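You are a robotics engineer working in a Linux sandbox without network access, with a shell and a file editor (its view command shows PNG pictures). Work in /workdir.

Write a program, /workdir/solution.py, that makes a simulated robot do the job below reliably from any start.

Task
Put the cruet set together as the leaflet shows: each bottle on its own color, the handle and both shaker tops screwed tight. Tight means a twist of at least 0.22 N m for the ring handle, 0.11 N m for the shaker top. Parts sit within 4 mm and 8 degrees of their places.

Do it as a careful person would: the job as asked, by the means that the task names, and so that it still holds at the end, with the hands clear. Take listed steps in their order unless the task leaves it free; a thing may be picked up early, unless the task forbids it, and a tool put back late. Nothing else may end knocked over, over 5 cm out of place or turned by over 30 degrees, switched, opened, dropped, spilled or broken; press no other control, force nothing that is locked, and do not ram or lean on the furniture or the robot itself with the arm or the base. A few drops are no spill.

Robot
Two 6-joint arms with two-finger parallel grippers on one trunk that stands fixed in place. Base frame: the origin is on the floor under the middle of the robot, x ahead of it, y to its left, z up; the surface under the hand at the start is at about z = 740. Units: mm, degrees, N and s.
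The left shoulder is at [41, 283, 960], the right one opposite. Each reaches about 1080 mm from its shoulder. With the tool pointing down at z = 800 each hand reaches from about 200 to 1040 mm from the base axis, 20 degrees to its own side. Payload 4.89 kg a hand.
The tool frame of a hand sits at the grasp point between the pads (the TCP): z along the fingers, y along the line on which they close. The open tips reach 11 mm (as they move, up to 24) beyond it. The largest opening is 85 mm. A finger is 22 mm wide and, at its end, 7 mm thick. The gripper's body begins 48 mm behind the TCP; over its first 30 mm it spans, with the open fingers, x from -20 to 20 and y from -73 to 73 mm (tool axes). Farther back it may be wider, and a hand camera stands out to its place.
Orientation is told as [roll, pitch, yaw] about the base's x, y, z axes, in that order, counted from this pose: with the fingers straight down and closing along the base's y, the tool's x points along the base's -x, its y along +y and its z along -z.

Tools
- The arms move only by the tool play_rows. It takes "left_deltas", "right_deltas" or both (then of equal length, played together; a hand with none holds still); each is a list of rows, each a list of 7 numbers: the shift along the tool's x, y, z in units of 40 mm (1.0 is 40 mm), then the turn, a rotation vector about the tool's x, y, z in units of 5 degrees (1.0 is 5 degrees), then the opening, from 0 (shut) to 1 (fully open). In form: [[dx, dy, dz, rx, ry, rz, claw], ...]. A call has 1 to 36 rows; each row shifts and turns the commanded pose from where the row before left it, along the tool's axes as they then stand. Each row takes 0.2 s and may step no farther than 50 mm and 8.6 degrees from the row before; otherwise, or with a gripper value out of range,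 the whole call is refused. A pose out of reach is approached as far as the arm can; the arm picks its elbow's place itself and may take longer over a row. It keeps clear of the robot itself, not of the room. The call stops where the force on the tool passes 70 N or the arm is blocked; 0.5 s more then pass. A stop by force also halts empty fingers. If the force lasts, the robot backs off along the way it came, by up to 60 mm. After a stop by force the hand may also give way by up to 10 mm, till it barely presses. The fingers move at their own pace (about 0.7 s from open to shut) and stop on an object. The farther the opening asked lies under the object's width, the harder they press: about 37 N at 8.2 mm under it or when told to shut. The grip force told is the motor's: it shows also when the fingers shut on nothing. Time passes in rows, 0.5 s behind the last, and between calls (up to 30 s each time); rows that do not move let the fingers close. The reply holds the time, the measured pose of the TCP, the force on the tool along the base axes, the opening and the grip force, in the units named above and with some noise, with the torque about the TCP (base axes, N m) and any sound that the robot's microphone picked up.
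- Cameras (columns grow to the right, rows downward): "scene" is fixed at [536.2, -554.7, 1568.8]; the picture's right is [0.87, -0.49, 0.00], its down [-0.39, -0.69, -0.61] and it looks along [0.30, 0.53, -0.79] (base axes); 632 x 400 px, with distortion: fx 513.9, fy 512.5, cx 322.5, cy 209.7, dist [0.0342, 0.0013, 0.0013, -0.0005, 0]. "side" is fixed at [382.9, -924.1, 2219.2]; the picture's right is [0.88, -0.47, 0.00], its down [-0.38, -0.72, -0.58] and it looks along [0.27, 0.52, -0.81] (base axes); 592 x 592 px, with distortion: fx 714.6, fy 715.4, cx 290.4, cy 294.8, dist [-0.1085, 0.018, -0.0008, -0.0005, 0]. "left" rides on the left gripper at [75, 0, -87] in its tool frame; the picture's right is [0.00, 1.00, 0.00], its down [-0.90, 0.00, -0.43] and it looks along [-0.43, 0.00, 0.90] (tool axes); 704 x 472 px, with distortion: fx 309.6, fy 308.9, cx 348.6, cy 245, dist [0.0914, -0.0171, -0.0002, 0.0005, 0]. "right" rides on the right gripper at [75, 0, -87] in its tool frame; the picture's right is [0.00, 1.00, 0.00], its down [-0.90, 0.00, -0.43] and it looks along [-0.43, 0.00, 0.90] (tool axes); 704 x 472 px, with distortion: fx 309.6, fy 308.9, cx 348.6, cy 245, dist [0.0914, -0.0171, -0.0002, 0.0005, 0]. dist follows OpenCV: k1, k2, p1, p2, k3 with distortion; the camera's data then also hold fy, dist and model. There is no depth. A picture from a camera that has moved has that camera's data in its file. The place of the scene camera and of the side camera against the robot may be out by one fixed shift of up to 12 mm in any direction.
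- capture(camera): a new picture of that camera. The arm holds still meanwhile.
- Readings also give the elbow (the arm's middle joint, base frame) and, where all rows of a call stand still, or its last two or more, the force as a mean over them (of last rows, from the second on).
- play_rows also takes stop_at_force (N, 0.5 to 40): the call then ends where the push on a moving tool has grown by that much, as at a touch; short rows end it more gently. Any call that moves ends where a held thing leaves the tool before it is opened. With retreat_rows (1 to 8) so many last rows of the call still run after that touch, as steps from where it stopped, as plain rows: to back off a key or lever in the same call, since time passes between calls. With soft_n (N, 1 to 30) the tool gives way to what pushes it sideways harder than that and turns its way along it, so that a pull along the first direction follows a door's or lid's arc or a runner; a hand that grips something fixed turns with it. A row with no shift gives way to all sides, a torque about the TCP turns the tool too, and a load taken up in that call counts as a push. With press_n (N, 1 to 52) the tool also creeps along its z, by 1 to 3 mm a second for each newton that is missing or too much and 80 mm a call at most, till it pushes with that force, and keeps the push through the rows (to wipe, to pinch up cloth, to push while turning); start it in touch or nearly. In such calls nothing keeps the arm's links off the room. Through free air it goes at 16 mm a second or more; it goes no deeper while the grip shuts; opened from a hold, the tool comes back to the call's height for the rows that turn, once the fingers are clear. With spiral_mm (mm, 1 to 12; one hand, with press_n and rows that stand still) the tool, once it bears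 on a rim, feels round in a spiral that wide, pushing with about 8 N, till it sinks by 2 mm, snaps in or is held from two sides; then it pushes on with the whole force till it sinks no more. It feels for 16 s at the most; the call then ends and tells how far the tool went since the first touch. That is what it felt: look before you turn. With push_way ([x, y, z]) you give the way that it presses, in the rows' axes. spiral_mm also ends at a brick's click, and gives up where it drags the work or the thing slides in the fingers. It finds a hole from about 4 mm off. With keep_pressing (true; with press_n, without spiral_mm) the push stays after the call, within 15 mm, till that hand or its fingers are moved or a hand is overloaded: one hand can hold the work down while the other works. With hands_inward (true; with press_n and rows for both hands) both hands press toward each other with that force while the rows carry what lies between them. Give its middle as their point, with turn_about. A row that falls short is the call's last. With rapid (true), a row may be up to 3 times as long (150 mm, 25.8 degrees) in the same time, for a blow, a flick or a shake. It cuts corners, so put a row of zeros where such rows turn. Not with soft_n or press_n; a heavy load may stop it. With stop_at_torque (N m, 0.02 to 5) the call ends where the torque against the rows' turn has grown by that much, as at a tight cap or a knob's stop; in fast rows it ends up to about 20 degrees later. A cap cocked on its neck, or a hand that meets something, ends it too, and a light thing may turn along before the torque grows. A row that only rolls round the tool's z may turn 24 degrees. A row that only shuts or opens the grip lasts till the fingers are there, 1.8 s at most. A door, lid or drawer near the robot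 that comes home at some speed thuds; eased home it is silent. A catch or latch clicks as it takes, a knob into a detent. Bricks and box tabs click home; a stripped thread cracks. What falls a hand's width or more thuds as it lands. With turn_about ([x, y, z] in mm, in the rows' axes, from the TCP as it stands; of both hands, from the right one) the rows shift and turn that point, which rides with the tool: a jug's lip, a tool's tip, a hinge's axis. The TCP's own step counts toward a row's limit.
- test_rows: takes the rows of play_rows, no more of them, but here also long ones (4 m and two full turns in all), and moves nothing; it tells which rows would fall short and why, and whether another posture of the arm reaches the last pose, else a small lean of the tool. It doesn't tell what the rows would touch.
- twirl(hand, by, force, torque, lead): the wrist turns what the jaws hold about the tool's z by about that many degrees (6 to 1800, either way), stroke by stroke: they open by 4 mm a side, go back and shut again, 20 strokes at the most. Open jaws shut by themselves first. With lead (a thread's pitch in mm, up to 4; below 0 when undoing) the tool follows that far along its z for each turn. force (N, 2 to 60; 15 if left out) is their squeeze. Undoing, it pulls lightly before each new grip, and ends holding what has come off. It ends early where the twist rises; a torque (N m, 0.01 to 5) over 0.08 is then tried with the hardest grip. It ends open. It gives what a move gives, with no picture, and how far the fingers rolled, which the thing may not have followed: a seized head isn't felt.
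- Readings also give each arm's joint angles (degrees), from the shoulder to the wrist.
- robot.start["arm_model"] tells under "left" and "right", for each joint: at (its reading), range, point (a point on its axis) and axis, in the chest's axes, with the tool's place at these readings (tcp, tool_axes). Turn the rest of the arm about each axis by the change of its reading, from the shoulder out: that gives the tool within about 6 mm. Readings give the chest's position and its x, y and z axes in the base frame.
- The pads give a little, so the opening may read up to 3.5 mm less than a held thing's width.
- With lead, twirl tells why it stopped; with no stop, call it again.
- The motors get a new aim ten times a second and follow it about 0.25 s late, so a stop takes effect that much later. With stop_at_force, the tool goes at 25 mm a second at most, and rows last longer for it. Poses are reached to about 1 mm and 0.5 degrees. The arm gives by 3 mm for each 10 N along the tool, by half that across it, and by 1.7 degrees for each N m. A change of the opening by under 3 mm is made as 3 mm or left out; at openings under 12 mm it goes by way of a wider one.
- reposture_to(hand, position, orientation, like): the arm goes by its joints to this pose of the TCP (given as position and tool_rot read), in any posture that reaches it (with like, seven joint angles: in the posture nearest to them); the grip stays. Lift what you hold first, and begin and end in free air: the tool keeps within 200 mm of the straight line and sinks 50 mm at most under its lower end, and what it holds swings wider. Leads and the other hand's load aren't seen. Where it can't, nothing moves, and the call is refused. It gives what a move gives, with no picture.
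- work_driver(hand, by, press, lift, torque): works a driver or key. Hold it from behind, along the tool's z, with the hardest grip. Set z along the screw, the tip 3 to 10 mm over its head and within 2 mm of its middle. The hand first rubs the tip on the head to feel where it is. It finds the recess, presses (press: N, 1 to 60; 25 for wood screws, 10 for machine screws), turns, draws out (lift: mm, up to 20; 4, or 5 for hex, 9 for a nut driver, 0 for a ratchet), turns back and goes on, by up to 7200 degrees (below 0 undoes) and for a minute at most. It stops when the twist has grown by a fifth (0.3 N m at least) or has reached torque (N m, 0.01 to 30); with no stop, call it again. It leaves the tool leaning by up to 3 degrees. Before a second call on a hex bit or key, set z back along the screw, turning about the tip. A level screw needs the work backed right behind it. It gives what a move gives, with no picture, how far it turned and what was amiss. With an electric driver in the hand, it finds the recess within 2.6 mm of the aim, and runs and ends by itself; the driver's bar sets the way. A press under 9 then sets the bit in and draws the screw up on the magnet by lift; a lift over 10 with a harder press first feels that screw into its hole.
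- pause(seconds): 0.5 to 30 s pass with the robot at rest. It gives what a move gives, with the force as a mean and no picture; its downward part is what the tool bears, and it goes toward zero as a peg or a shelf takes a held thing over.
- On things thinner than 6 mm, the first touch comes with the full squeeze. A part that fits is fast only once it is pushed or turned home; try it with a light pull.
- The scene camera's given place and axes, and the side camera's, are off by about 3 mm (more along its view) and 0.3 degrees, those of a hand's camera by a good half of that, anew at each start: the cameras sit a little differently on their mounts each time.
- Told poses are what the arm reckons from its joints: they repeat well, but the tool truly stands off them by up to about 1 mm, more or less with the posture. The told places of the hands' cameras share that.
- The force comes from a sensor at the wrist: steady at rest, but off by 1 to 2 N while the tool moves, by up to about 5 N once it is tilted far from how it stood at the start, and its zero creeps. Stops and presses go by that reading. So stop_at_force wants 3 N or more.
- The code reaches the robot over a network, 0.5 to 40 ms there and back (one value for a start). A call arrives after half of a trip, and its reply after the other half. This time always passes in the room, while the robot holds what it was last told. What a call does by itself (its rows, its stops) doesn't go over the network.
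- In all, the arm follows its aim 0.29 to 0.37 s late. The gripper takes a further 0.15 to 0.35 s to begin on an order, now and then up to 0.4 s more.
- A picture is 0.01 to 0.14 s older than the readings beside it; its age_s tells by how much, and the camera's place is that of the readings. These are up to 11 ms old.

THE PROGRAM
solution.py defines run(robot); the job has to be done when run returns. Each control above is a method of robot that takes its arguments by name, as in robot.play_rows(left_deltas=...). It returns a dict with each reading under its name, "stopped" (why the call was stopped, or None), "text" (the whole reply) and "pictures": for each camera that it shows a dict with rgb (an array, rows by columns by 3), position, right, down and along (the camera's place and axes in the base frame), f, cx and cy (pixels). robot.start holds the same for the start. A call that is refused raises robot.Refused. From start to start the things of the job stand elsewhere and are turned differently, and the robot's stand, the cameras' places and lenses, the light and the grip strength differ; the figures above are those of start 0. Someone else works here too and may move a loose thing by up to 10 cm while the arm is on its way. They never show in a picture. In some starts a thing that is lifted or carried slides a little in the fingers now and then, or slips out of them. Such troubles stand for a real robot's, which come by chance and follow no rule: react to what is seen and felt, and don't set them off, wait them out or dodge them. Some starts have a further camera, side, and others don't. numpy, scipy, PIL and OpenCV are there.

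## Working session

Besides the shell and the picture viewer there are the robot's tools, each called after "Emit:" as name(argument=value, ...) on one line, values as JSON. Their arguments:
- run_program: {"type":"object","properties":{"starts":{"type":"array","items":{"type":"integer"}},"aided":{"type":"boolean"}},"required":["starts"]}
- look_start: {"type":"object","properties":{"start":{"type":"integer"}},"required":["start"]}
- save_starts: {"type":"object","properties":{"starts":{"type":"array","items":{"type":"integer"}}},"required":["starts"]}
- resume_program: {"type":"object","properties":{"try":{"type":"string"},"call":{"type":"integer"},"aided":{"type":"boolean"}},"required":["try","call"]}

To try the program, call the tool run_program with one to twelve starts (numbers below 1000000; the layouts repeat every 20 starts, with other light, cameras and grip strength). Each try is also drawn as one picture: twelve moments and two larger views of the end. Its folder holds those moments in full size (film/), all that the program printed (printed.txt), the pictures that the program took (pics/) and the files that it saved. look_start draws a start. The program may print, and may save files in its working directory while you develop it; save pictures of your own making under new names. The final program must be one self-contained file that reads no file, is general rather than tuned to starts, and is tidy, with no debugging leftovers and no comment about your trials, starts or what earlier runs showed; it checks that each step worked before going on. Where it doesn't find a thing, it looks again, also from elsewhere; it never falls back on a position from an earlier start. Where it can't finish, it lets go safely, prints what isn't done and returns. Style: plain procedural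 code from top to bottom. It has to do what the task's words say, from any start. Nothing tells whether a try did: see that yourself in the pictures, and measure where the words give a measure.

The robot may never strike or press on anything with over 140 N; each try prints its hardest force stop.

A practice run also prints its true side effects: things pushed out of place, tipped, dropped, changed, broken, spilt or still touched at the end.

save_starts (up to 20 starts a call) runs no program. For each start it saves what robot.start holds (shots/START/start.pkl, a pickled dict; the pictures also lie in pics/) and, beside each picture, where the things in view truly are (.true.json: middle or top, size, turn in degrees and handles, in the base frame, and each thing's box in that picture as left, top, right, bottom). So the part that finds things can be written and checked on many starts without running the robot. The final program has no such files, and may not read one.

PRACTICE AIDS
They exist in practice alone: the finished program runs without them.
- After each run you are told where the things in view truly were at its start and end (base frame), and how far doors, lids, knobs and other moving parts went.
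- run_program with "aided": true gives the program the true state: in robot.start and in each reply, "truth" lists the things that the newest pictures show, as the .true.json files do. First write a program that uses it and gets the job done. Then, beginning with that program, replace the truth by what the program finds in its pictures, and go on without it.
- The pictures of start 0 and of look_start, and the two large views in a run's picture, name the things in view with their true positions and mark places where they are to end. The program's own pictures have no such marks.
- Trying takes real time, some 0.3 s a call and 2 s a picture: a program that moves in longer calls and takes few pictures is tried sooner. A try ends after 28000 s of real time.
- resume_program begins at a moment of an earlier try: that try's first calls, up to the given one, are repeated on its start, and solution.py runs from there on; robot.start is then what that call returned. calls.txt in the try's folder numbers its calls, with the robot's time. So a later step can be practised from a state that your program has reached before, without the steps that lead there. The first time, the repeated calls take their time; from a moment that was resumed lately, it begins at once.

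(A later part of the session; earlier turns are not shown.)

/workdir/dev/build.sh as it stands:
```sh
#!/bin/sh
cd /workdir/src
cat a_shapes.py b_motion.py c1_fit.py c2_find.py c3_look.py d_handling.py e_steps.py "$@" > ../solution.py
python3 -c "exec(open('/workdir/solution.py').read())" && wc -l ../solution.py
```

Emit:
run_program(starts=[100,101,102,103,104,105,106,107,108,109,110,111], aided=false)

```text
start 100: the program ran to its end; ended at 1061 s after 670 calls; force stops 0; side effects: none; picture: runs/023_start100/film.png
truly, at the start (base frame, mm): cruet stand base middle [868.0, 26.0, 782.0], turned 155.0 degrees; bottle frame middle [779.0, 239.0, 750.0], turned -106.0 degrees; oil cruet middle [801.0, -121.0, 790.0], turned -145.0 degrees; cruet stopper middle [863.0, 486.0, 760.0], turned 53.0 degrees; vinegar cruet middle [927.0, -230.0, 790.0], turned 51.0 degrees; cruet stopper middle [693.0, 439.0, 760.0], turned 51.0 degrees; salt shaker middle [689.0, -225.0, 779.0], turned 149.0 degrees; pepper shaker middle [803.0, -344.0, 779.0], turned 147.0 degrees; ring handle middle [1026.0, -2.0, 749.0], turned 107.0 degrees; shaker top middle [874.0, -124.0, 751.0], turned 136.0 degrees; shaker top middle [733.0, 38.0, 751.0], turned 60.0 degrees
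truly, at the end (base frame, mm): cruet stand base middle [602.0, -41.0, 782.0], turned 150.0 degrees; bottle frame middle [603.0, -42.0, 800.0], turned -120.0 degrees; oil cruet middle [614.0, -88.0, 802.0], turned 150.0 degrees; cruet stopper middle [615.0, -88.0, 858.0], turned -40.0 degrees; vinegar cruet middle [556.0, -54.0, 802.0], turned 150.0 degrees; cruet stopper middle [556.0, -54.0, 858.0], turned 28.0 degrees; salt shaker middle [649.0, -29.0, 791.0], turned 147.0 degrees; pepper shaker middle [590.0, 5.0, 791.0], turned 146.0 degrees; ring handle middle [602.0, -41.0, 853.0], turned -165.0 degrees; shaker top middle [590.0, 5.0, 829.0], turned -151.0 degrees; shaker top middle [649.0, -29.0, 829.0], turned 42.0 degrees
The cruet set is together.

start 101: the program ran to its end; ended at 947 s after 574 calls; force stops 0; side effects: none; picture: runs/023_start101/film.png
truly, at the start (base frame, mm): cruet stand base middle [834.0, -131.0, 782.0], turned -87.0 degrees; bottle frame middle [778.0, 58.0, 750.0], turned 0.0 degrees; oil cruet middle [949.0, -74.0, 790.0], turned -117.0 degrees; cruet stopper middle [592.0, 171.0, 760.0], turned 122.0 degrees; vinegar cruet middle [770.0, -304.0, 790.0], turned 31.0 degrees; cruet stopper middle [882.0, 120.0, 760.0], turned -32.0 degrees; salt shaker middle [686.0, -246.0, 779.0], turned 144.0 degrees; pepper shaker middle [664.0, -63.0, 779.0], turned 18.0 degrees; ring handle middle [651.0, 255.0, 749.0], turned 25.0 degrees; shaker top middle [897.0, -581.0, 751.0], turned -113.0 degrees; shaker top middle [908.0, -263.0, 751.0], turned 126.0 degrees; stopper holder middle [820.0, 250.0, 751.0], turned -90.0 degrees
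truly, at the end (base frame, mm): cruet stand base middle [572.0, -170.0, 782.0], turned -75.0 degrees; bottle frame middle [572.0, -170.0, 800.0], turned 15.0 degrees; oil cruet middle [596.0, -128.0, 802.0], turned 105.0 degrees; cruet stopper middle [614.0, -194.0, 858.0], turned 94.0 degrees; vinegar cruet middle [614.0, -194.0, 802.0], turned 14.0 degrees; cruet stopper middle [597.0, -128.0, 858.0], turned 1.0 degrees; salt shaker middle [530.0, -146.0, 791.0], turned 102.0 degrees; pepper shaker middle [548.0, -212.0, 791.0], turned 13.0 degrees; ring handle middle [572.0, -170.0, 853.0], turned 133.0 degrees; shaker top middle [548.0, -212.0, 829.0], turned -56.0 degrees; shaker top middle [530.0, -146.0, 829.0], turned 108.0 degrees
The cruet set is together.

start 102: the program ran to its end; ended at 934 s after 554 calls; force stops 0; side effects: none; picture: runs/023_start102/film.png
truly, at the start (base frame, mm): cruet stand base middle [663.0, 71.0, 782.0], turned -17.0 degrees; bottle frame middle [828.0, 269.0, 750.0], turned -5.0 degrees; oil cruet middle [832.0, -242.0, 790.0], turned 111.0 degrees; cruet stopper middle [929.0, 532.0, 760.0], turned 4.0 degrees; vinegar cruet middle [631.0, -192.0, 790.0], turned 108.0 degrees; cruet stopper middle [856.0, 100.0, 760.0], turned -140.0 degrees; salt shaker middle [938.0, 201.0, 779.0], turned -176.0 degrees; pepper shaker middle [873.0, -55.0, 779.0], turned -116.0 degrees; ring handle middle [612.0, 460.0, 749.0], turned 2.0 degrees; shaker top middle [884.0, 21.0, 751.0], turned -9.0 degrees; shaker top middle [955.0, -165.0, 751.0], turned 156.0 degrees
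truly, at the end (base frame, mm): cruet stand base middle [663.0, 70.0, 782.0], turned -17.0 degrees; bottle frame middle [664.0, 70.0, 800.0], turned -17.0 degrees; oil cruet middle [640.0, 113.0, 802.0], turned 73.0 degrees; cruet stopper middle [706.0, 93.0, 858.0], turned -9.0 degrees; vinegar cruet middle [706.0, 93.0, 802.0], turned 73.0 degrees; cruet stopper middle [641.0, 113.0, 858.0], turned -169.0 degrees; salt shaker middle [621.0, 48.0, 791.0], turned -111.0 degrees; pepper shaker middle [685.0, 27.0, 791.0], turned -17.0 degrees; ring handle middle [663.0, 70.0, 853.0], turned -30.0 degrees; shaker top middle [685.0, 27.0, 829.0], turned -52.0 degrees; shaker top middle [621.0, 48.0, 829.0], turned -179.0 degrees
The cruet set is together.

start 103: the program ran to its end; ended at 971 s after 581 calls; force stops 0; side effects: none; picture: runs/023_start103/film.png
truly, at the start (base frame, mm): cruet stand base middle [773.0, 67.0, 782.0], turned 29.0 degrees; bottle frame middle [648.0, 327.0, 750.0], turned 13.0 degrees; oil cruet middle [950.0, 311.0, 790.0], turned -178.0 degrees; cruet stopper middle [961.0, 361.0, 760.0], turned -149.0 degrees; vinegar cruet middle [934.0, -273.0, 790.0], turned 109.0 degrees; cruet stopper middle [934.0, 237.0, 760.0], turned 107.0 degrees; salt shaker middle [949.0, 36.0, 779.0], turned -101.0 degrees; pepper shaker middle [947.0, 116.0, 779.0], turned 165.0 degrees; ring handle middle [951.0, 565.0, 749.0], turned 157.0 degrees; shaker top middle [851.0, -91.0, 751.0], turned -153.0 degrees; shaker top middle [621.0, -119.0, 751.0], turned -111.0 degrees
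truly, at the end (base frame, mm): cruet stand base middle [693.0, 20.0, 782.0], turned 74.0 degrees; bottle frame middle [693.0, 20.0, 800.0], turned -17.0 degrees; oil cruet middle [651.0, -4.0, 802.0], turned -107.0 degrees; cruet stopper middle [651.0, -4.0, 858.0], turned -154.0 degrees; vinegar cruet middle [669.0, 61.0, 802.0], turned -106.0 degrees; cruet stopper middle [670.0, 61.0, 858.0], turned 63.0 degrees; salt shaker middle [716.0, -22.0, 791.0], turned -20.0 degrees; pepper shaker middle [735.0, 43.0, 791.0], turned 70.0 degrees; ring handle middle [693.0, 20.0, 853.0], turned 149.0 degrees; shaker top middle [716.0, -22.0, 829.0], turned -68.0 degrees; shaker top middle [735.0, 43.0, 829.0], turned -105.0 degrees
The cruet set is together.

start 104: the program ran to its end; ended at 1223 s after 729 calls; force stops 0; side effects: none; picture: runs/023_start104/film.png
truly, at the start (base frame, mm): cruet stand base middle [862.0, 47.0, 782.0], turned -89.0 degrees; bottle frame middle [794.0, 251.0, 750.0], turned 172.0 degrees; oil cruet middle [781.0, -370.0, 790.0], turned -41.0 degrees; cruet stopper middle [623.0, 286.0, 760.0], turned -40.0 degrees; vinegar cruet middle [752.0, -123.0, 790.0], turned 84.0 degrees; cruet stopper middle [684.0, 63.0, 760.0], turned -28.0 degrees; salt shaker middle [714.0, 5.0, 779.0], turned -80.0 degrees; pepper shaker middle [790.0, -267.0, 779.0], turned -126.0 degrees; ring handle middle [987.0, 110.0, 749.0], turned -163.0 degrees; shaker top middle [810.0, -60.0, 751.0], turned -107.0 degrees; shaker top middle [752.0, -50.0, 751.0], turned 104.0 degrees; stopper holder middle [820.0, 400.0, 751.0], turned -90.0 degrees
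truly, at the end (base frame, mm): cruet stand base middle [571.0, 150.0, 782.0], turned -106.0 degrees; bottle frame middle [570.0, 149.0, 800.0], turned 164.0 degrees; oil cruet middle [612.0, 174.0, 802.0], turned 75.0 degrees; cruet stopper middle [613.0, 174.0, 858.0], turned -34.0 degrees; vinegar cruet middle [594.0, 107.0, 802.0], turned 164.0 degrees; cruet stopper middle [595.0, 106.0, 858.0], turned -60.0 degrees; salt shaker middle [546.0, 191.0, 791.0], turned -17.0 degrees; pepper shaker middle [529.0, 126.0, 791.0], turned -20.0 degrees; ring handle middle [571.0, 150.0, 853.0], turned -31.0 degrees; shaker top middle [529.0, 126.0, 829.0], turned -83.0 degrees; shaker top middle [546.0, 191.0, 829.0], turned -99.0 degrees
The cruet set is together.

start 105: the program ran to its end; ended at 902 s after 533 calls; force stops 0; side effects: none; picture: runs/023_start105/film.png
truly, at the start (base frame, mm): cruet stand base middle [856.0, -83.0, 782.0], turned -171.0 degrees; bottle frame middle [894.0, 97.0, 750.0], turned 14.0 degrees; oil cruet middle [645.0, -227.0, 790.0], turned 79.0 degrees; cruet stopper middle [779.0, 131.0, 760.0], turned -41.0 degrees; vinegar cruet middle [882.0, -421.0, 790.0], turned -135.0 degrees; cruet stopper middle [881.0, 288.0, 760.0], turned 109.0 degrees; salt shaker middle [636.0, -139.0, 779.0], turned 108.0 degrees; pepper shaker middle [837.0, -263.0, 779.0], turned 159.0 degrees; ring handle middle [827.0, 381.0, 749.0], turned -96.0 degrees; shaker top middle [673.0, -285.0, 751.0], turned -11.0 degrees; shaker top middle [818.0, -326.0, 751.0], turned 120.0 degrees; stopper holder middle [820.0, 250.0, 751.0], turned -90.0 degrees
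truly, at the end (base frame, mm): cruet stand base middle [639.0, 62.0, 782.0], turned -151.0 degrees; bottle frame middle [639.0, 62.0, 800.0], turned -61.0 degrees; oil cruet middle [684.0, 49.0, 802.0], turned 118.0 degrees; cruet stopper middle [626.0, 15.0, 858.0], turned -101.0 degrees; vinegar cruet middle [625.0, 15.0, 802.0], turned -61.0 degrees; cruet stopper middle [685.0, 49.0, 858.0], turned 100.0 degrees; salt shaker middle [651.0, 109.0, 791.0], turned 119.0 degrees; pepper shaker middle [592.0, 75.0, 791.0], turned -154.0 degrees; ring handle middle [639.0, 62.0, 853.0], turned -18.0 degrees; shaker top middle [592.0, 75.0, 829.0], turned -30.0 degrees; shaker top middle [651.0, 109.0, 829.0], turned 179.0 degrees
The cruet set is together.

start 106: the program ran to its end; ended at 1050 s after 652 calls; force stops 0; side effects: none; picture: runs/023_start106/film.png
truly, at the start (base frame, mm): cruet stand base middle [686.0, -49.0, 782.0], turned 2.0 degrees; bottle frame middle [736.0, 169.0, 750.0], turned 11.0 degrees; oil cruet middle [781.0, -211.0, 790.0], turned -127.0 degrees; cruet stopper middle [960.0, 255.0, 760.0], turned -27.0 degrees; vinegar cruet middle [815.0, -137.0, 790.0], turned 164.0 degrees; cruet stopper middle [881.0, 430.0, 760.0], turned 55.0 degrees; salt shaker middle [841.0, -18.0, 779.0], turned -131.0 degrees; pepper shaker middle [810.0, -288.0, 779.0], turned -125.0 degrees; ring handle middle [882.0, 121.0, 749.0], turned -169.0 degrees; shaker top middle [851.0, -201.0, 751.0], turned -9.0 degrees; shaker top middle [960.0, -110.0, 751.0], turned -121.0 degrees; stopper holder middle [820.0, 350.0, 751.0], turned -90.0 degrees
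truly, at the end (base frame, mm): cruet stand base middle [639.0, -30.0, 782.0], turned -60.0 degrees; bottle frame middle [640.0, -30.0, 800.0], turned 31.0 degrees; oil cruet middle [652.0, 17.0, 802.0], turned -150.0 degrees; cruet stopper middle [686.0, -42.0, 858.0], turned -56.0 degrees; vinegar cruet middle [686.0, -42.0, 802.0], turned -149.0 degrees; cruet stopper middle [652.0, 18.0, 858.0], turned -36.0 degrees; salt shaker middle [593.0, -18.0, 791.0], turned -150.0 degrees; pepper shaker middle [628.0, -76.0, 791.0], turned -61.0 degrees; ring handle middle [639.0, -30.0, 853.0], turned -32.0 degrees; shaker top middle [593.0, -18.0, 829.0], turned -10.0 degrees; shaker top middle [628.0, -76.0, 829.0], turned -93.0 degrees
The cruet set is together.

start 107: the program ran to its end; ended at 947 s after 562 calls; force stops 0; side effects: none; picture: runs/023_start107/film.png
truly, at the start (base frame, mm): cruet stand base middle [914.0, 207.0, 782.0], turned -103.0 degrees; bottle frame middle [672.0, 348.0, 750.0], turned 49.0 degrees; oil cruet middle [773.0, 174.0, 790.0], turned -30.0 degrees; cruet stopper middle [659.0, 474.0, 760.0], turned 26.0 degrees; vinegar cruet middle [847.0, -52.0, 790.0], turned 7.0 degrees; cruet stopper middle [921.0, 385.0, 760.0], turned -162.0 degrees; salt shaker middle [792.0, 107.0, 779.0], turned -84.0 degrees; pepper shaker middle [712.0, 84.0, 779.0], turned 150.0 degrees; ring handle middle [918.0, 61.0, 749.0], turned -177.0 degrees; shaker top middle [598.0, -147.0, 751.0], turned -129.0 degrees; shaker top middle [751.0, -61.0, 751.0], turned -34.0 degrees; stopper holder middle [820.0, 500.0, 751.0], turned -90.0 degrees
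truly, at the end (base frame, mm): cruet stand base middle [569.0, 161.0, 782.0], turned -105.0 degrees; bottle frame middle [569.0, 160.0, 800.0], turned -15.0 degrees; oil cruet middle [610.0, 183.0, 802.0], turned 75.0 degrees; cruet stopper middle [611.0, 183.0, 858.0], turned 18.0 degrees; vinegar cruet middle [592.0, 119.0, 802.0], turned 75.0 degrees; cruet stopper middle [592.0, 118.0, 858.0], turned 146.0 degrees; salt shaker middle [545.0, 202.0, 791.0], turned 71.0 degrees; pepper shaker middle [527.0, 137.0, 791.0], turned 71.0 degrees; ring handle middle [569.0, 161.0, 853.0], turned -15.0 degrees; shaker top middle [527.0, 137.0, 829.0], turned -74.0 degrees; shaker top middle [545.0, 202.0, 829.0], turned -69.0 degrees
The cruet set is together.

start 108: the program ran to its end; ended at 984 s after 588 calls; force stops 0; side effects: none; picture: runs/023_start108/film.png
truly, at the start (base frame, mm): cruet stand base middle [857.0, 56.0, 782.0], turned -99.0 degrees; bottle frame middle [981.0, 418.0, 750.0], turned -18.0 degrees; oil cruet middle [695.0, 43.0, 790.0], turned 67.0 degrees; cruet stopper middle [791.0, 557.0, 760.0], turned 135.0 degrees; vinegar cruet middle [921.0, -108.0, 790.0], turned -169.0 degrees; cruet stopper middle [971.0, 53.0, 760.0], turned -53.0 degrees; salt shaker middle [908.0, -235.0, 779.0], turned -2.0 degrees; pepper shaker middle [610.0, -289.0, 779.0], turned -117.0 degrees; ring handle middle [907.0, 242.0, 749.0], turned 30.0 degrees; shaker top middle [691.0, -26.0, 751.0], turned 58.0 degrees; shaker top middle [784.0, -108.0, 751.0], turned 165.0 degrees; stopper holder middle [820.0, 450.0, 751.0], turned -90.0 degrees
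truly, at the end (base frame, mm): cruet stand base middle [566.0, 161.0, 782.0], turned -105.0 degrees; bottle frame middle [567.0, 161.0, 800.0], turned -16.0 degrees; oil cruet middle [609.0, 184.0, 802.0], turned 165.0 degrees; cruet stopper middle [609.0, 184.0, 858.0], turned 106.0 degrees; vinegar cruet middle [589.0, 119.0, 802.0], turned -106.0 degrees; cruet stopper middle [589.0, 120.0, 858.0], turned -102.0 degrees; salt shaker middle [543.0, 203.0, 791.0], turned -19.0 degrees; pepper shaker middle [524.0, 138.0, 791.0], turned -19.0 degrees; ring handle middle [566.0, 161.0, 853.0], turned -28.0 degrees; shaker top middle [543.0, 203.0, 829.0], turned 25.0 degrees; shaker top middle [524.0, 138.0, 829.0], turned -140.0 degrees
The cruet set is together.

start 109: the program ran to its end; ended at 992 s after 596 calls; force stops 0; side effects: none; picture: runs/023_start109/film.png
truly, at the start (base frame, mm): cruet stand base middle [757.0, 71.0, 782.0], turned -164.0 degrees; bottle frame middle [648.0, 275.0, 750.0], turned -176.0 degrees; oil cruet middle [900.0, -306.0, 790.0], turned -121.0 degrees; cruet stopper middle [964.0, 266.0, 760.0], turned 156.0 degrees; vinegar cruet middle [897.0, -52.0, 790.0], turned -155.0 degrees; cruet stopper middle [1003.0, 352.0, 760.0], turned -11.0 degrees; salt shaker middle [636.0, -66.0, 779.0], turned -177.0 degrees; pepper shaker middle [866.0, -190.0, 779.0], turned -58.0 degrees; ring handle middle [908.0, 239.0, 749.0], turned -1.0 degrees; shaker top middle [733.0, -120.0, 751.0], turned -62.0 degrees; shaker top middle [711.0, -71.0, 751.0], turned -91.0 degrees; stopper holder middle [820.0, 400.0, 751.0], turned -90.0 degrees
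truly, at the end (base frame, mm): cruet stand base middle [570.0, 81.0, 782.0], turned 165.0 degrees; bottle frame middle [571.0, 81.0, 800.0], turned 164.0 degrees; oil cruet middle [593.0, 39.0, 802.0], turned -16.0 degrees; cruet stopper middle [594.0, 38.0, 858.0], turned 123.0 degrees; vinegar cruet middle [529.0, 57.0, 802.0], turned -107.0 degrees; cruet stopper middle [530.0, 57.0, 858.0], turned -10.0 degrees; salt shaker middle [612.0, 105.0, 791.0], turned -109.0 degrees; pepper shaker middle [547.0, 123.0, 791.0], turned -19.0 degrees; ring handle middle [570.0, 81.0, 853.0], turned -19.0 degrees; shaker top middle [612.0, 105.0, 829.0], turned -8.0 degrees; shaker top middle [547.0, 123.0, 829.0], turned -5.0 degrees
The cruet set is together.

start 110: the program ran to its end; ended at 936 s after 593 calls; force stops 0; side effects: none; picture: runs/023_start110/film.png
truly, at the start (base frame, mm): cruet stand base middle [867.0, 12.0, 782.0], turned 178.0 degrees; bottle frame middle [651.0, 153.0, 750.0], turned 4.0 degrees; oil cruet middle [785.0, -176.0, 790.0], turned 19.0 degrees; cruet stopper middle [905.0, 412.0, 760.0], turned 0.0 degrees; vinegar cruet middle [721.0, -22.0, 790.0], turned -162.0 degrees; cruet stopper middle [971.0, -8.0, 760.0], turned -152.0 degrees; salt shaker middle [667.0, -91.0, 779.0], turned 148.0 degrees; pepper shaker middle [802.0, -270.0, 779.0], turned 71.0 degrees; ring handle middle [900.0, 244.0, 749.0], turned -98.0 degrees; shaker top middle [896.0, -264.0, 751.0], turned -164.0 degrees; shaker top middle [975.0, -198.0, 751.0], turned -100.0 degrees; stopper holder middle [820.0, 350.0, 751.0], turned -90.0 degrees
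truly, at the end (base frame, mm): cruet stand base middle [567.0, -209.0, 782.0], turned 135.0 degrees; bottle frame middle [568.0, -209.0, 800.0], turned 45.0 degrees; oil cruet middle [568.0, -257.0, 802.0], turned -45.0 degrees; cruet stopper middle [519.0, -209.0, 858.0], turned -33.0 degrees; vinegar cruet middle [519.0, -209.0, 802.0], turned -136.0 degrees; cruet stopper middle [569.0, -257.0, 858.0], turned -170.0 degrees; salt shaker middle [615.0, -209.0, 791.0], turned 131.0 degrees; pepper shaker middle [568.0, -161.0, 791.0], turned 132.0 degrees; ring handle middle [567.0, -209.0, 853.0], turned -58.0 degrees; shaker top middle [615.0, -209.0, 829.0], turned -168.0 degrees; shaker top middle [568.0, -161.0, 829.0], turned -41.0 degrees
The cruet set is together.

start 111: the program ran to its end; ended at 897 s after 559 calls; force stops 0; side effects: none; picture: runs/023_start111/film.png
truly, at the start (base frame, mm): cruet stand base middle [899.0, 30.0, 782.0], turned -164.0 degrees; bottle frame middle [635.0, 82.0, 750.0], turned 133.0 degrees; oil cruet middle [732.0, -380.0, 790.0], turned -160.0 degrees; cruet stopper middle [791.0, 246.0, 760.0], turned 139.0 degrees; vinegar cruet middle [907.0, -229.0, 790.0], turned 119.0 degrees; cruet stopper middle [659.0, 219.0, 760.0], turned -158.0 degrees; salt shaker middle [732.0, -59.0, 779.0], turned -158.0 degrees; pepper shaker middle [776.0, 91.0, 779.0], turned 11.0 degrees; ring handle middle [914.0, 396.0, 749.0], turned -27.0 degrees; shaker top middle [572.0, -137.0, 751.0], turned -87.0 degrees; shaker top middle [833.0, -339.0, 751.0], turned -32.0 degrees
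truly, at the end (base frame, mm): cruet stand base middle [572.0, -289.0, 782.0], turned 135.0 degrees; bottle frame middle [572.0, -289.0, 800.0], turned 45.0 degrees; oil cruet middle [573.0, -336.0, 802.0], turned 135.0 degrees; cruet stopper middle [573.0, -337.0, 858.0], turned 31.0 degrees; vinegar cruet middle [523.0, -290.0, 802.0], turned 135.0 degrees; cruet stopper middle [524.0, -290.0, 858.0], turned 171.0 degrees; salt shaker middle [620.0, -289.0, 791.0], turned -139.0 degrees; pepper shaker middle [572.0, -241.0, 791.0], turned 131.0 degrees; ring handle middle [572.0, -289.0, 853.0], turned -15.0 degrees; shaker top middle [620.0, -289.0, 829.0], turned -121.0 degrees; shaker top middle [572.0, -241.0, 829.0], turned 39.0 degrees
The cruet set is together.
```

View /workdir/runs/023_start104/film.png

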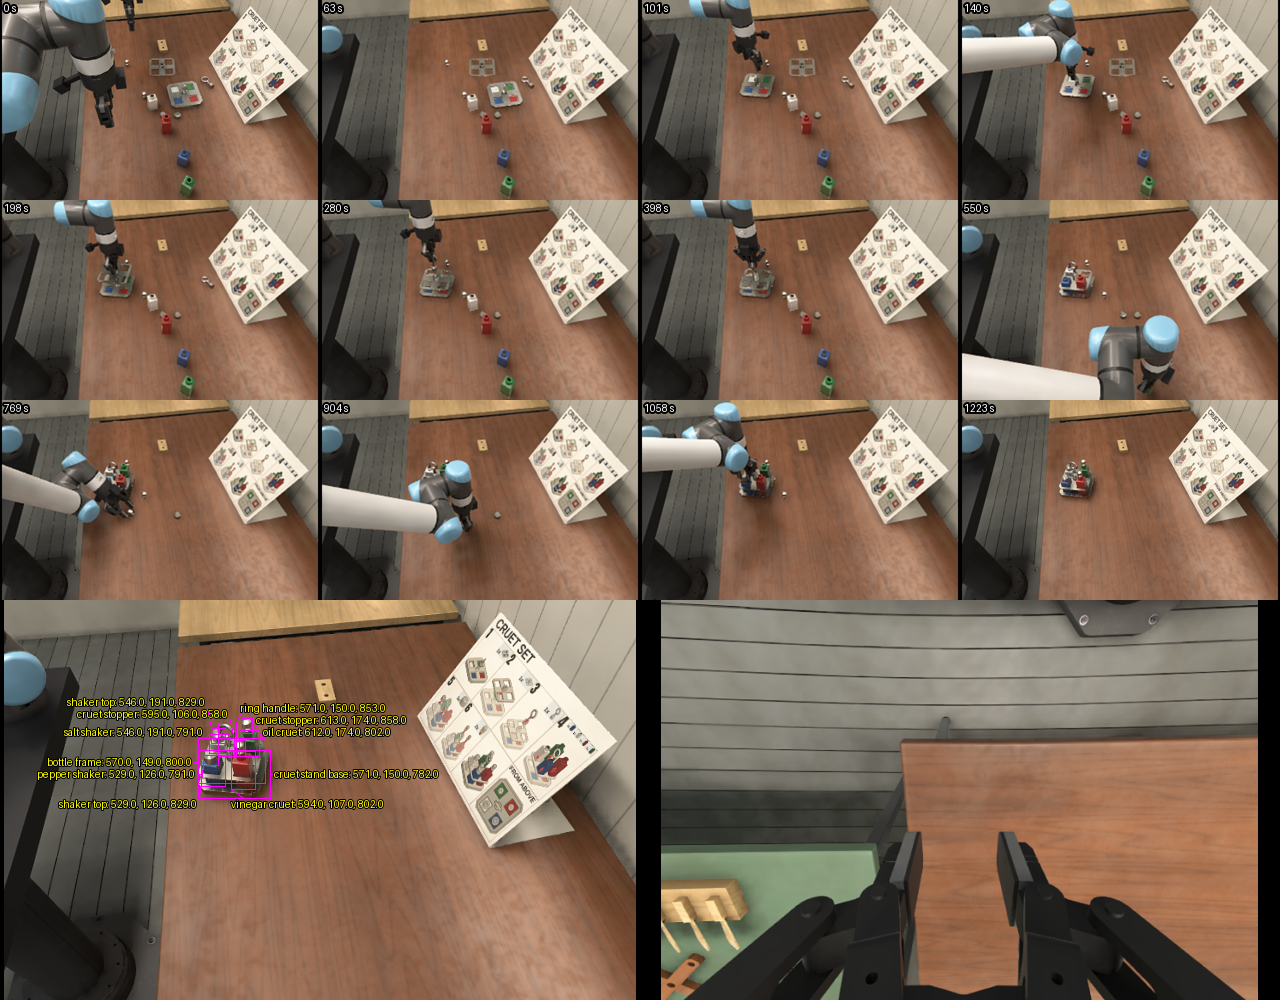

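```bash
cd /workdir; cp solution.py bak/solution_023.py; cp -r src bak/src_023; ls runs/023_start104 runs/023_start104/film; ls runs/023_start104/pics | head -20; head -30 runs/023_start104/calls.txt
```

```text
runs/023_start104:
calls.txt
film
film.png
pics
printed.txt
solution.py

runs/023_start104/film:
00_0s.png
01_63s.png
02_101s.png
03_140s.png
04_198s.png
05_280s.png
06_398s.png
07_550s.png
08_769s.png
09_904s.png
10_1058s.png
11_1223s.png
000_left.json
000_left.png
000_right.json
000_right.png
000_scene.json
000_scene.png
000_side.json
000_side.png
005_left.json
005_left.png
008_left.json
008_left.png
012_left.json
012_left.png
015_left.json
015_left.png
020_right.json
020_right.png
024_right.json
024_right.png
1 2.7 s play_rows
2 4.8 s play_rows
3 5.6 s play_rows
4 5.6 s capture
5 7.9 s play_rows
6 8.7 s play_rows
7 8.7 s capture
8 11.2 s play_rows
9 12.1 s play_rows
10 12.1 s capture
11 14.3 s play_rows
12 15.2 s play_rows
13 15.2 s capture
14 18.1 s play_rows
15 19.9 s play_rows
16 20.8 s play_rows
17 20.8 s capture
18 23.0 s play_rows
19 23.9 s play_rows
20 23.9 s capture
21 26.4 s play_rows
22 27.2 s play_rows
23 27.2 s capture
24 29.5 s play_rows
25 30.3 s play_rows
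26 30.3 s capture
27 63.2 s play_rows
28 68.0 s play_rows
29 68.9 s play_rows
30 68.9 s capture
```

```bash
cd /workdir; dev/build.sh x_dev.py x_drop.py
```

```text
1535 ../solution.py
```

Emit:
run_program(starts=[28,29,34,35,36,37,42,52,53,54,58,59], aided=true)

```text
start 28: the program ran to its end; ended at 1426 s after 822 calls; force stops 0; side effects: none; picture: runs/024_start28/film.png
truly, at the start (base frame, mm): cruet stand base middle [857.0, 56.0, 782.0], turned -99.0 degrees; bottle frame middle [981.0, 418.0, 750.0], turned -18.0 degrees; oil cruet middle [695.0, 43.0, 790.0], turned 67.0 degrees; cruet stopper middle [791.0, 557.0, 760.0], turned 135.0 degrees; vinegar cruet middle [921.0, -108.0, 790.0], turned -169.0 degrees; cruet stopper middle [971.0, 53.0, 760.0], turned -53.0 degrees; salt shaker middle [908.0, -235.0, 779.0], turned -2.0 degrees; pepper shaker middle [610.0, -289.0, 779.0], turned -117.0 degrees; ring handle middle [907.0, 242.0, 749.0], turned 30.0 degrees; shaker top middle [691.0, -26.0, 751.0], turned 58.0 degrees; shaker top middle [784.0, -108.0, 751.0], turned 165.0 degrees; stopper holder middle [820.0, 450.0, 751.0], turned -90.0 degrees
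truly, at the end (base frame, mm): cruet stand base middle [567.0, 161.0, 782.0], turned -105.0 degrees; bottle frame middle [567.0, 161.0, 800.0], turned -15.0 degrees; oil cruet middle [608.0, 184.0, 802.0], turned 164.0 degrees; cruet stopper middle [608.0, 184.0, 858.0], turned -75.0 degrees; vinegar cruet middle [590.0, 118.0, 802.0], turned -105.0 degrees; cruet stopper middle [590.0, 119.0, 858.0], turned -101.0 degrees; salt shaker middle [542.0, 202.0, 791.0], turned -18.0 degrees; pepper shaker middle [524.0, 138.0, 791.0], turned 75.0 degrees; ring handle middle [567.0, 161.0, 853.0], turned -28.0 degrees; shaker top middle [542.0, 202.0, 829.0], turned 25.0 degrees; shaker top middle [524.0, 138.0, 829.0], turned 134.0 degrees
The cruet set is together.

start 29: the program ran to its end; ended at 1452 s after 858 calls; force stops 0; side effects: none; picture: runs/024_start29/film.png
truly, at the start (base frame, mm): cruet stand base middle [757.0, 71.0, 782.0], turned -164.0 degrees; bottle frame middle [648.0, 275.0, 750.0], turned -176.0 degrees; oil cruet middle [900.0, -306.0, 790.0], turned -121.0 degrees; cruet stopper middle [964.0, 266.0, 760.0], turned 156.0 degrees; vinegar cruet middle [897.0, -52.0, 790.0], turned -155.0 degrees; cruet stopper middle [1003.0, 352.0, 760.0], turned -11.0 degrees; salt shaker middle [636.0, -66.0, 779.0], turned -177.0 degrees; pepper shaker middle [866.0, -190.0, 779.0], turned -58.0 degrees; ring handle middle [908.0, 239.0, 749.0], turned -1.0 degrees; shaker top middle [733.0, -120.0, 751.0], turned -62.0 degrees; shaker top middle [711.0, -71.0, 751.0], turned -91.0 degrees; stopper holder middle [820.0, 400.0, 751.0], turned -90.0 degrees
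truly, at the end (base frame, mm): cruet stand base middle [569.0, 80.0, 782.0], turned 165.0 degrees; bottle frame middle [569.0, 80.0, 800.0], turned 165.0 degrees; oil cruet middle [593.0, 39.0, 802.0], turned -16.0 degrees; cruet stopper middle [527.0, 55.0, 858.0], turned -175.0 degrees; vinegar cruet middle [527.0, 55.0, 802.0], turned -105.0 degrees; cruet stopper middle [593.0, 38.0, 858.0], turned 47.0 degrees; salt shaker middle [611.0, 104.0, 791.0], turned -109.0 degrees; pepper shaker middle [545.0, 122.0, 791.0], turned -19.0 degrees; ring handle middle [569.0, 80.0, 853.0], turned -17.0 degrees; shaker top middle [611.0, 104.0, 829.0], turned -8.0 degrees; shaker top middle [545.0, 122.0, 829.0], turned 72.0 degrees
The cruet set is together.

start 34: the program ran to its end; ended at 1652 s after 1043 calls; force stops 0; side effects: none; picture: runs/024_start34/film.png
truly, at the start (base frame, mm): cruet stand base middle [849.0, 65.0, 782.0], turned -174.0 degrees; bottle frame middle [628.0, 220.0, 750.0], turned -73.0 degrees; oil cruet middle [958.0, -273.0, 790.0], turned 38.0 degrees; cruet stopper middle [758.0, 517.0, 760.0], turned 49.0 degrees; vinegar cruet middle [879.0, -282.0, 790.0], turned 86.0 degrees; cruet stopper middle [815.0, 333.0, 760.0], turned 60.0 degrees; salt shaker middle [808.0, -118.0, 779.0], turned 29.0 degrees; pepper shaker middle [601.0, 57.0, 779.0], turned 78.0 degrees; ring handle middle [848.0, 244.0, 749.0], turned -93.0 degrees; shaker top middle [744.0, -190.0, 751.0], turned -65.0 degrees; shaker top middle [961.0, -61.0, 751.0], turned -41.0 degrees
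truly, at the end (base frame, mm): cruet stand base middle [578.0, -139.0, 782.0], turned 150.0 degrees; bottle frame middle [578.0, -139.0, 800.0], turned -30.0 degrees; oil cruet middle [589.0, -185.0, 802.0], turned -120.0 degrees; cruet stopper middle [531.0, -153.0, 858.0], turned 32.0 degrees; vinegar cruet middle [531.0, -152.0, 802.0], turned 150.0 degrees; cruet stopper middle [590.0, -185.0, 858.0], turned -8.0 degrees; salt shaker middle [625.0, -127.0, 791.0], turned 57.0 degrees; pepper shaker middle [565.0, -93.0, 791.0], turned -33.0 degrees; ring handle middle [578.0, -139.0, 853.0], turned -31.0 degrees; shaker top middle [565.0, -93.0, 829.0], turned 165.0 degrees; shaker top middle [625.0, -127.0, 829.0], turned 16.0 degrees
The cruet set is together.

start 35: the program ran to its end; ended at 1428 s after 899 calls; force stops 0; side effects: none; picture: runs/024_start35/film.png
truly, at the start (base frame, mm): cruet stand base middle [882.0, 59.0, 782.0], turned 168.0 degrees; bottle frame middle [625.0, 258.0, 750.0], turned 96.0 degrees; oil cruet middle [796.0, -229.0, 790.0], turned -70.0 degrees; cruet stopper middle [941.0, 409.0, 760.0], turned 115.0 degrees; vinegar cruet middle [902.0, -90.0, 790.0], turned 153.0 degrees; cruet stopper middle [845.0, 360.0, 760.0], turned 15.0 degrees; salt shaker middle [860.0, -267.0, 779.0], turned -93.0 degrees; pepper shaker middle [739.0, -47.0, 779.0], turned 65.0 degrees; ring handle middle [863.0, 254.0, 749.0], turned 33.0 degrees; shaker top middle [588.0, -147.0, 751.0], turned 82.0 degrees; shaker top middle [930.0, -179.0, 751.0], turned 49.0 degrees
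truly, at the end (base frame, mm): cruet stand base middle [572.0, 51.0, 782.0], turned 150.0 degrees; bottle frame middle [572.0, 51.0, 800.0], turned 60.0 degrees; oil cruet middle [584.0, 5.0, 802.0], turned -119.0 degrees; cruet stopper middle [585.0, 5.0, 858.0], turned 56.0 degrees; vinegar cruet middle [525.0, 39.0, 802.0], turned -120.0 degrees; cruet stopper middle [525.0, 38.0, 858.0], turned -98.0 degrees; salt shaker middle [618.0, 63.0, 791.0], turned -33.0 degrees; pepper shaker middle [558.0, 97.0, 791.0], turned -121.0 degrees; ring handle middle [572.0, 51.0, 853.0], turned -31.0 degrees; shaker top middle [558.0, 97.0, 829.0], turned -133.0 degrees; shaker top middle [618.0, 63.0, 829.0], turned 75.0 degrees
The cruet set is together.

start 36: the program ran to its end; ended at 1364 s after 845 calls; force stops 0; side effects: none; picture: runs/024_start36/film.png
truly, at the start (base frame, mm): cruet stand base middle [658.0, 22.0, 782.0], turned -78.0 degrees; bottle frame middle [785.0, 210.0, 750.0], turned -107.0 degrees; oil cruet middle [876.0, 80.0, 790.0], turned 113.0 degrees; cruet stopper middle [972.0, 87.0, 760.0], turned 123.0 degrees; vinegar cruet middle [959.0, -10.0, 790.0], turned -2.0 degrees; cruet stopper middle [934.0, 275.0, 760.0], turned -130.0 degrees; salt shaker middle [788.0, 35.0, 779.0], turned -48.0 degrees; pepper shaker middle [972.0, -413.0, 779.0], turned 54.0 degrees; ring handle middle [905.0, -108.0, 749.0], turned 163.0 degrees; shaker top middle [893.0, -215.0, 751.0], turned -59.0 degrees; shaker top middle [640.0, -146.0, 751.0], turned -65.0 degrees; stopper holder middle [820.0, 350.0, 751.0], turned -90.0 degrees
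truly, at the end (base frame, mm): cruet stand base middle [589.0, 1.0, 782.0], turned -120.0 degrees; bottle frame middle [589.0, 1.0, 800.0], turned -120.0 degrees; oil cruet middle [635.0, 14.0, 802.0], turned 150.0 degrees; cruet stopper middle [635.0, 14.0, 858.0], turned 151.0 degrees; vinegar cruet middle [601.0, -44.0, 802.0], turned 60.0 degrees; cruet stopper middle [601.0, -44.0, 858.0], turned 56.0 degrees; salt shaker middle [577.0, 48.0, 791.0], turned 56.0 degrees; pepper shaker middle [543.0, -11.0, 791.0], turned 146.0 degrees; ring handle middle [589.0, 1.0, 853.0], turned 148.0 degrees; shaker top middle [577.0, 48.0, 829.0], turned -139.0 degrees; shaker top middle [543.0, -11.0, 829.0], turned -52.0 degrees
The cruet set is together.

start 37: the program ran to its end; ended at 1333 s after 811 calls; force stops 0; side effects: none; picture: runs/024_start37/film.png
truly, at the start (base frame, mm): cruet stand base middle [833.0, 105.0, 782.0], turned -90.0 degrees; bottle frame middle [719.0, 291.0, 750.0], turned 68.0 degrees; oil cruet middle [724.0, -228.0, 790.0], turned -31.0 degrees; cruet stopper middle [918.0, 416.0, 760.0], turned 166.0 degrees; vinegar cruet middle [670.0, 77.0, 790.0], turned -34.0 degrees; cruet stopper middle [795.0, 541.0, 760.0], turned 158.0 degrees; salt shaker middle [806.0, -51.0, 779.0], turned -103.0 degrees; pepper shaker middle [936.0, -43.0, 779.0], turned -126.0 degrees; ring handle middle [895.0, 307.0, 749.0], turned 142.0 degrees; shaker top middle [823.0, -204.0, 751.0], turned 54.0 degrees; shaker top middle [664.0, -34.0, 751.0], turned -156.0 degrees; stopper holder middle [820.0, 450.0, 751.0], turned -90.0 degrees
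truly, at the end (base frame, mm): cruet stand base middle [566.0, -148.0, 782.0], turned -135.0 degrees; bottle frame middle [566.0, -148.0, 800.0], turned 45.0 degrees; oil cruet middle [613.0, -148.0, 802.0], turned 46.0 degrees; cruet stopper middle [614.0, -148.0, 858.0], turned 150.0 degrees; vinegar cruet middle [566.0, -197.0, 802.0], turned -44.0 degrees; cruet stopper middle [566.0, -197.0, 858.0], turned 4.0 degrees; salt shaker middle [566.0, -100.0, 791.0], turned -49.0 degrees; pepper shaker middle [518.0, -148.0, 791.0], turned -139.0 degrees; ring handle middle [566.0, -148.0, 853.0], turned 136.0 degrees; shaker top middle [518.0, -148.0, 829.0], turned 65.0 degrees; shaker top middle [566.0, -100.0, 829.0], turned 137.0 degrees
The cruet set is together.

start 42: the program ran to its end; ended at 1379 s after 795 calls; force stops 0; side effects: none; picture: runs/024_start42/film.png
truly, at the start (base frame, mm): cruet stand base middle [663.0, 71.0, 782.0], turned -17.0 degrees; bottle frame middle [828.0, 269.0, 750.0], turned -5.0 degrees; oil cruet middle [832.0, -242.0, 790.0], turned 111.0 degrees; cruet stopper middle [929.0, 532.0, 760.0], turned 4.0 degrees; vinegar cruet middle [631.0, -192.0, 790.0], turned 108.0 degrees; cruet stopper middle [856.0, 100.0, 760.0], turned -140.0 degrees; salt shaker middle [938.0, 201.0, 779.0], turned -176.0 degrees; pepper shaker middle [873.0, -55.0, 779.0], turned -116.0 degrees; ring handle middle [612.0, 460.0, 749.0], turned 2.0 degrees; shaker top middle [884.0, 21.0, 751.0], turned -9.0 degrees; shaker top middle [955.0, -165.0, 751.0], turned 156.0 degrees; stopper holder middle [820.0, 500.0, 751.0], turned -90.0 degrees
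truly, at the end (base frame, mm): cruet stand base middle [663.0, 71.0, 782.0], turned -17.0 degrees; bottle frame middle [664.0, 71.0, 800.0], turned -17.0 degrees; oil cruet middle [640.0, 114.0, 802.0], turned 73.0 degrees; cruet stopper middle [641.0, 114.0, 858.0], turned -56.0 degrees; vinegar cruet middle [705.0, 94.0, 802.0], turned 73.0 degrees; cruet stopper middle [706.0, 94.0, 858.0], turned 161.0 degrees; salt shaker middle [621.0, 48.0, 791.0], turned -111.0 degrees; pepper shaker middle [685.0, 28.0, 791.0], turned -19.0 degrees; ring handle middle [663.0, 71.0, 853.0], turned -31.0 degrees; shaker top middle [685.0, 28.0, 829.0], turned 31.0 degrees; shaker top middle [621.0, 48.0, 829.0], turned -180.0 degrees
The cruet set is together.

start 52: the program ran to its end; ended at 1513 s after 882 calls; force stops 0; side effects: none; picture: runs/024_start52/film.png
truly, at the start (base frame, mm): cruet stand base middle [782.0, 73.0, 782.0], turned 105.0 degrees; bottle frame middle [847.0, 282.0, 750.0], turned -86.0 degrees; oil cruet middle [861.0, -96.0, 790.0], turned -99.0 degrees; cruet stopper middle [678.0, 538.0, 760.0], turned 43.0 degrees; vinegar cruet middle [974.0, 130.0, 790.0], turned 53.0 degrees; cruet stopper middle [735.0, 479.0, 760.0], turned 12.0 degrees; salt shaker middle [696.0, -230.0, 779.0], turned -30.0 degrees; pepper shaker middle [982.0, -29.0, 779.0], turned 80.0 degrees; ring handle middle [673.0, 243.0, 749.0], turned 91.0 degrees; shaker top middle [865.0, -168.0, 751.0], turned -124.0 degrees; shaker top middle [683.0, -54.0, 751.0], turned 133.0 degrees; stopper holder middle [820.0, 450.0, 751.0], turned -90.0 degrees
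truly, at the end (base frame, mm): cruet stand base middle [569.0, 110.0, 782.0], turned 75.0 degrees; bottle frame middle [570.0, 110.0, 800.0], turned -105.0 degrees; oil cruet middle [527.0, 85.0, 802.0], turned -15.0 degrees; cruet stopper middle [528.0, 85.0, 858.0], turned 14.0 degrees; vinegar cruet middle [545.0, 152.0, 802.0], turned 75.0 degrees; cruet stopper middle [545.0, 152.0, 858.0], turned -26.0 degrees; salt shaker middle [593.0, 68.0, 791.0], turned 72.0 degrees; pepper shaker middle [612.0, 133.0, 791.0], turned -16.0 degrees; ring handle middle [569.0, 110.0, 853.0], turned -31.0 degrees; shaker top middle [612.0, 133.0, 829.0], turned -107.0 degrees; shaker top middle [593.0, 68.0, 829.0], turned 15.0 degrees
The cruet set is together.

start 53: the program ran to its end; ended at 1408 s after 807 calls; force stops 0; side effects: none; picture: runs/024_start53/film.png
truly, at the start (base frame, mm): cruet stand base middle [709.0, 22.0, 782.0], turned -163.0 degrees; bottle frame middle [727.0, 242.0, 750.0], turned 130.0 degrees; oil cruet middle [569.0, -213.0, 790.0], turned 84.0 degrees; cruet stopper middle [865.0, 328.0, 760.0], turned 31.0 degrees; vinegar cruet middle [864.0, -20.0, 790.0], turned -19.0 degrees; cruet stopper middle [960.0, 270.0, 760.0], turned 172.0 degrees; salt shaker middle [844.0, 75.0, 779.0], turned -39.0 degrees; pepper shaker middle [869.0, -260.0, 779.0], turned 24.0 degrees; ring handle middle [920.0, 171.0, 749.0], turned 107.0 degrees; shaker top middle [929.0, 73.0, 751.0], turned 134.0 degrees; shaker top middle [636.0, -129.0, 751.0], turned 178.0 degrees
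truly, at the end (base frame, mm): cruet stand base middle [639.0, 32.0, 782.0], turned 150.0 degrees; bottle frame middle [638.0, 32.0, 800.0], turned 60.0 degrees; oil cruet middle [650.0, -14.0, 802.0], turned 60.0 degrees; cruet stopper middle [651.0, -14.0, 858.0], turned -31.0 degrees; vinegar cruet middle [591.0, 19.0, 802.0], turned 150.0 degrees; cruet stopper middle [592.0, 19.0, 858.0], turned -100.0 degrees; salt shaker middle [685.0, 44.0, 791.0], turned 146.0 degrees; pepper shaker middle [626.0, 78.0, 791.0], turned 56.0 degrees; ring handle middle [639.0, 32.0, 853.0], turned 135.0 degrees; shaker top middle [626.0, 78.0, 829.0], turned 86.0 degrees; shaker top middle [685.0, 44.0, 829.0], turned -112.0 degrees
The cruet set is together.

start 54: the program ran to its end; ended at 1313 s after 775 calls; force stops 0; side effects: none; picture: runs/024_start54/film.png
truly, at the start (base frame, mm): cruet stand base middle [849.0, 65.0, 782.0], turned -174.0 degrees; bottle frame middle [628.0, 220.0, 750.0], turned -73.0 degrees; oil cruet middle [958.0, -273.0, 790.0], turned 38.0 degrees; cruet stopper middle [758.0, 517.0, 760.0], turned 49.0 degrees; vinegar cruet middle [879.0, -282.0, 790.0], turned 86.0 degrees; cruet stopper middle [815.0, 333.0, 760.0], turned 60.0 degrees; salt shaker middle [808.0, -118.0, 779.0], turned 29.0 degrees; pepper shaker middle [601.0, 57.0, 779.0], turned 78.0 degrees; ring handle middle [848.0, 244.0, 749.0], turned -93.0 degrees; shaker top middle [744.0, -190.0, 751.0], turned -65.0 degrees; shaker top middle [961.0, -61.0, 751.0], turned -41.0 degrees; stopper holder middle [820.0, 450.0, 751.0], turned -90.0 degrees
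truly, at the end (base frame, mm): cruet stand base middle [579.0, -142.0, 782.0], turned 150.0 degrees; bottle frame middle [579.0, -142.0, 800.0], turned -119.0 degrees; oil cruet middle [591.0, -188.0, 802.0], turned -119.0 degrees; cruet stopper middle [533.0, -156.0, 858.0], turned 17.0 degrees; vinegar cruet middle [532.0, -155.0, 802.0], turned 148.0 degrees; cruet stopper middle [592.0, -188.0, 858.0], turned 34.0 degrees; salt shaker middle [625.0, -130.0, 791.0], turned 58.0 degrees; pepper shaker middle [566.0, -96.0, 791.0], turned -33.0 degrees; ring handle middle [579.0, -142.0, 853.0], turned -57.0 degrees; shaker top middle [625.0, -130.0, 829.0], turned -67.0 degrees; shaker top middle [566.0, -96.0, 829.0], turned -118.0 degrees
The cruet set is together.

start 58: the program ran to its end; ended at 1450 s after 912 calls; force stops 0; side effects: none; picture: runs/024_start58/film.png
truly, at the start (base frame, mm): cruet stand base middle [828.0, 216.0, 782.0], turned 20.0 degrees; bottle frame middle [614.0, 340.0, 750.0], turned 15.0 degrees; oil cruet middle [943.0, 71.0, 790.0], turned 33.0 degrees; cruet stopper middle [959.0, 288.0, 760.0], turned 27.0 degrees; vinegar cruet middle [725.0, -119.0, 790.0], turned -31.0 degrees; cruet stopper middle [673.0, 78.0, 760.0], turned 73.0 degrees; salt shaker middle [829.0, -194.0, 779.0], turned 153.0 degrees; pepper shaker middle [979.0, -101.0, 779.0], turned -13.0 degrees; ring handle middle [937.0, 407.0, 749.0], turned -80.0 degrees; shaker top middle [806.0, -113.0, 751.0], turned 57.0 degrees; shaker top middle [759.0, 29.0, 751.0], turned 65.0 degrees; stopper holder middle [820.0, 450.0, 751.0], turned -90.0 degrees
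truly, at the end (base frame, mm): cruet stand base middle [569.0, -30.0, 782.0], turned -30.0 degrees; bottle frame middle [569.0, -30.0, 800.0], turned -30.0 degrees; oil cruet middle [557.0, 17.0, 802.0], turned 60.0 degrees; cruet stopper middle [557.0, 17.0, 858.0], turned -35.0 degrees; vinegar cruet middle [615.0, -18.0, 802.0], turned -30.0 degrees; cruet stopper middle [615.0, -19.0, 858.0], turned -156.0 degrees; salt shaker middle [523.0, -44.0, 791.0], turned -120.0 degrees; pepper shaker middle [581.0, -76.0, 791.0], turned 56.0 degrees; ring handle middle [569.0, -30.0, 853.0], turned -44.0 degrees; shaker top middle [581.0, -76.0, 829.0], turned 128.0 degrees; shaker top middle [523.0, -44.0, 829.0], turned 87.0 degrees
The cruet set is together.

start 59: the program ran to its end; ended at 1382 s after 797 calls; force stops 0; side effects: none; picture: runs/024_start59/film.png
truly, at the start (base frame, mm): cruet stand base middle [876.0, 57.0, 782.0], turned -82.0 degrees; bottle frame middle [623.0, 216.0, 750.0], turned 2.0 degrees; oil cruet middle [749.0, -201.0, 790.0], turned 12.0 degrees; cruet stopper middle [878.0, 395.0, 760.0], turned -164.0 degrees; vinegar cruet middle [684.0, 5.0, 790.0], turned -62.0 degrees; cruet stopper middle [949.0, 474.0, 760.0], turned 111.0 degrees; salt shaker middle [700.0, -265.0, 779.0], turned -18.0 degrees; pepper shaker middle [808.0, -311.0, 779.0], turned 131.0 degrees; ring handle middle [900.0, 207.0, 749.0], turned -156.0 degrees; shaker top middle [989.0, -371.0, 751.0], turned -96.0 degrees; shaker top middle [895.0, -130.0, 751.0], turned 167.0 degrees; stopper holder middle [820.0, 350.0, 751.0], turned -90.0 degrees
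truly, at the end (base frame, mm): cruet stand base middle [571.0, -140.0, 782.0], turned -135.0 degrees; bottle frame middle [571.0, -140.0, 800.0], turned 45.0 degrees; oil cruet middle [618.0, -141.0, 802.0], turned 45.0 degrees; cruet stopper middle [619.0, -140.0, 858.0], turned 6.0 degrees; vinegar cruet middle [570.0, -188.0, 802.0], turned -45.0 degrees; cruet stopper middle [571.0, -189.0, 858.0], turned 22.0 degrees; salt shaker middle [572.0, -92.0, 791.0], turned -46.0 degrees; pepper shaker middle [523.0, -140.0, 791.0], turned 132.0 degrees; ring handle middle [571.0, -140.0, 853.0], turned -45.0 degrees; shaker top middle [523.0, -140.0, 829.0], turned -89.0 degrees; shaker top middle [572.0, -92.0, 829.0], turned -134.0 degrees
The cruet set is together.
```

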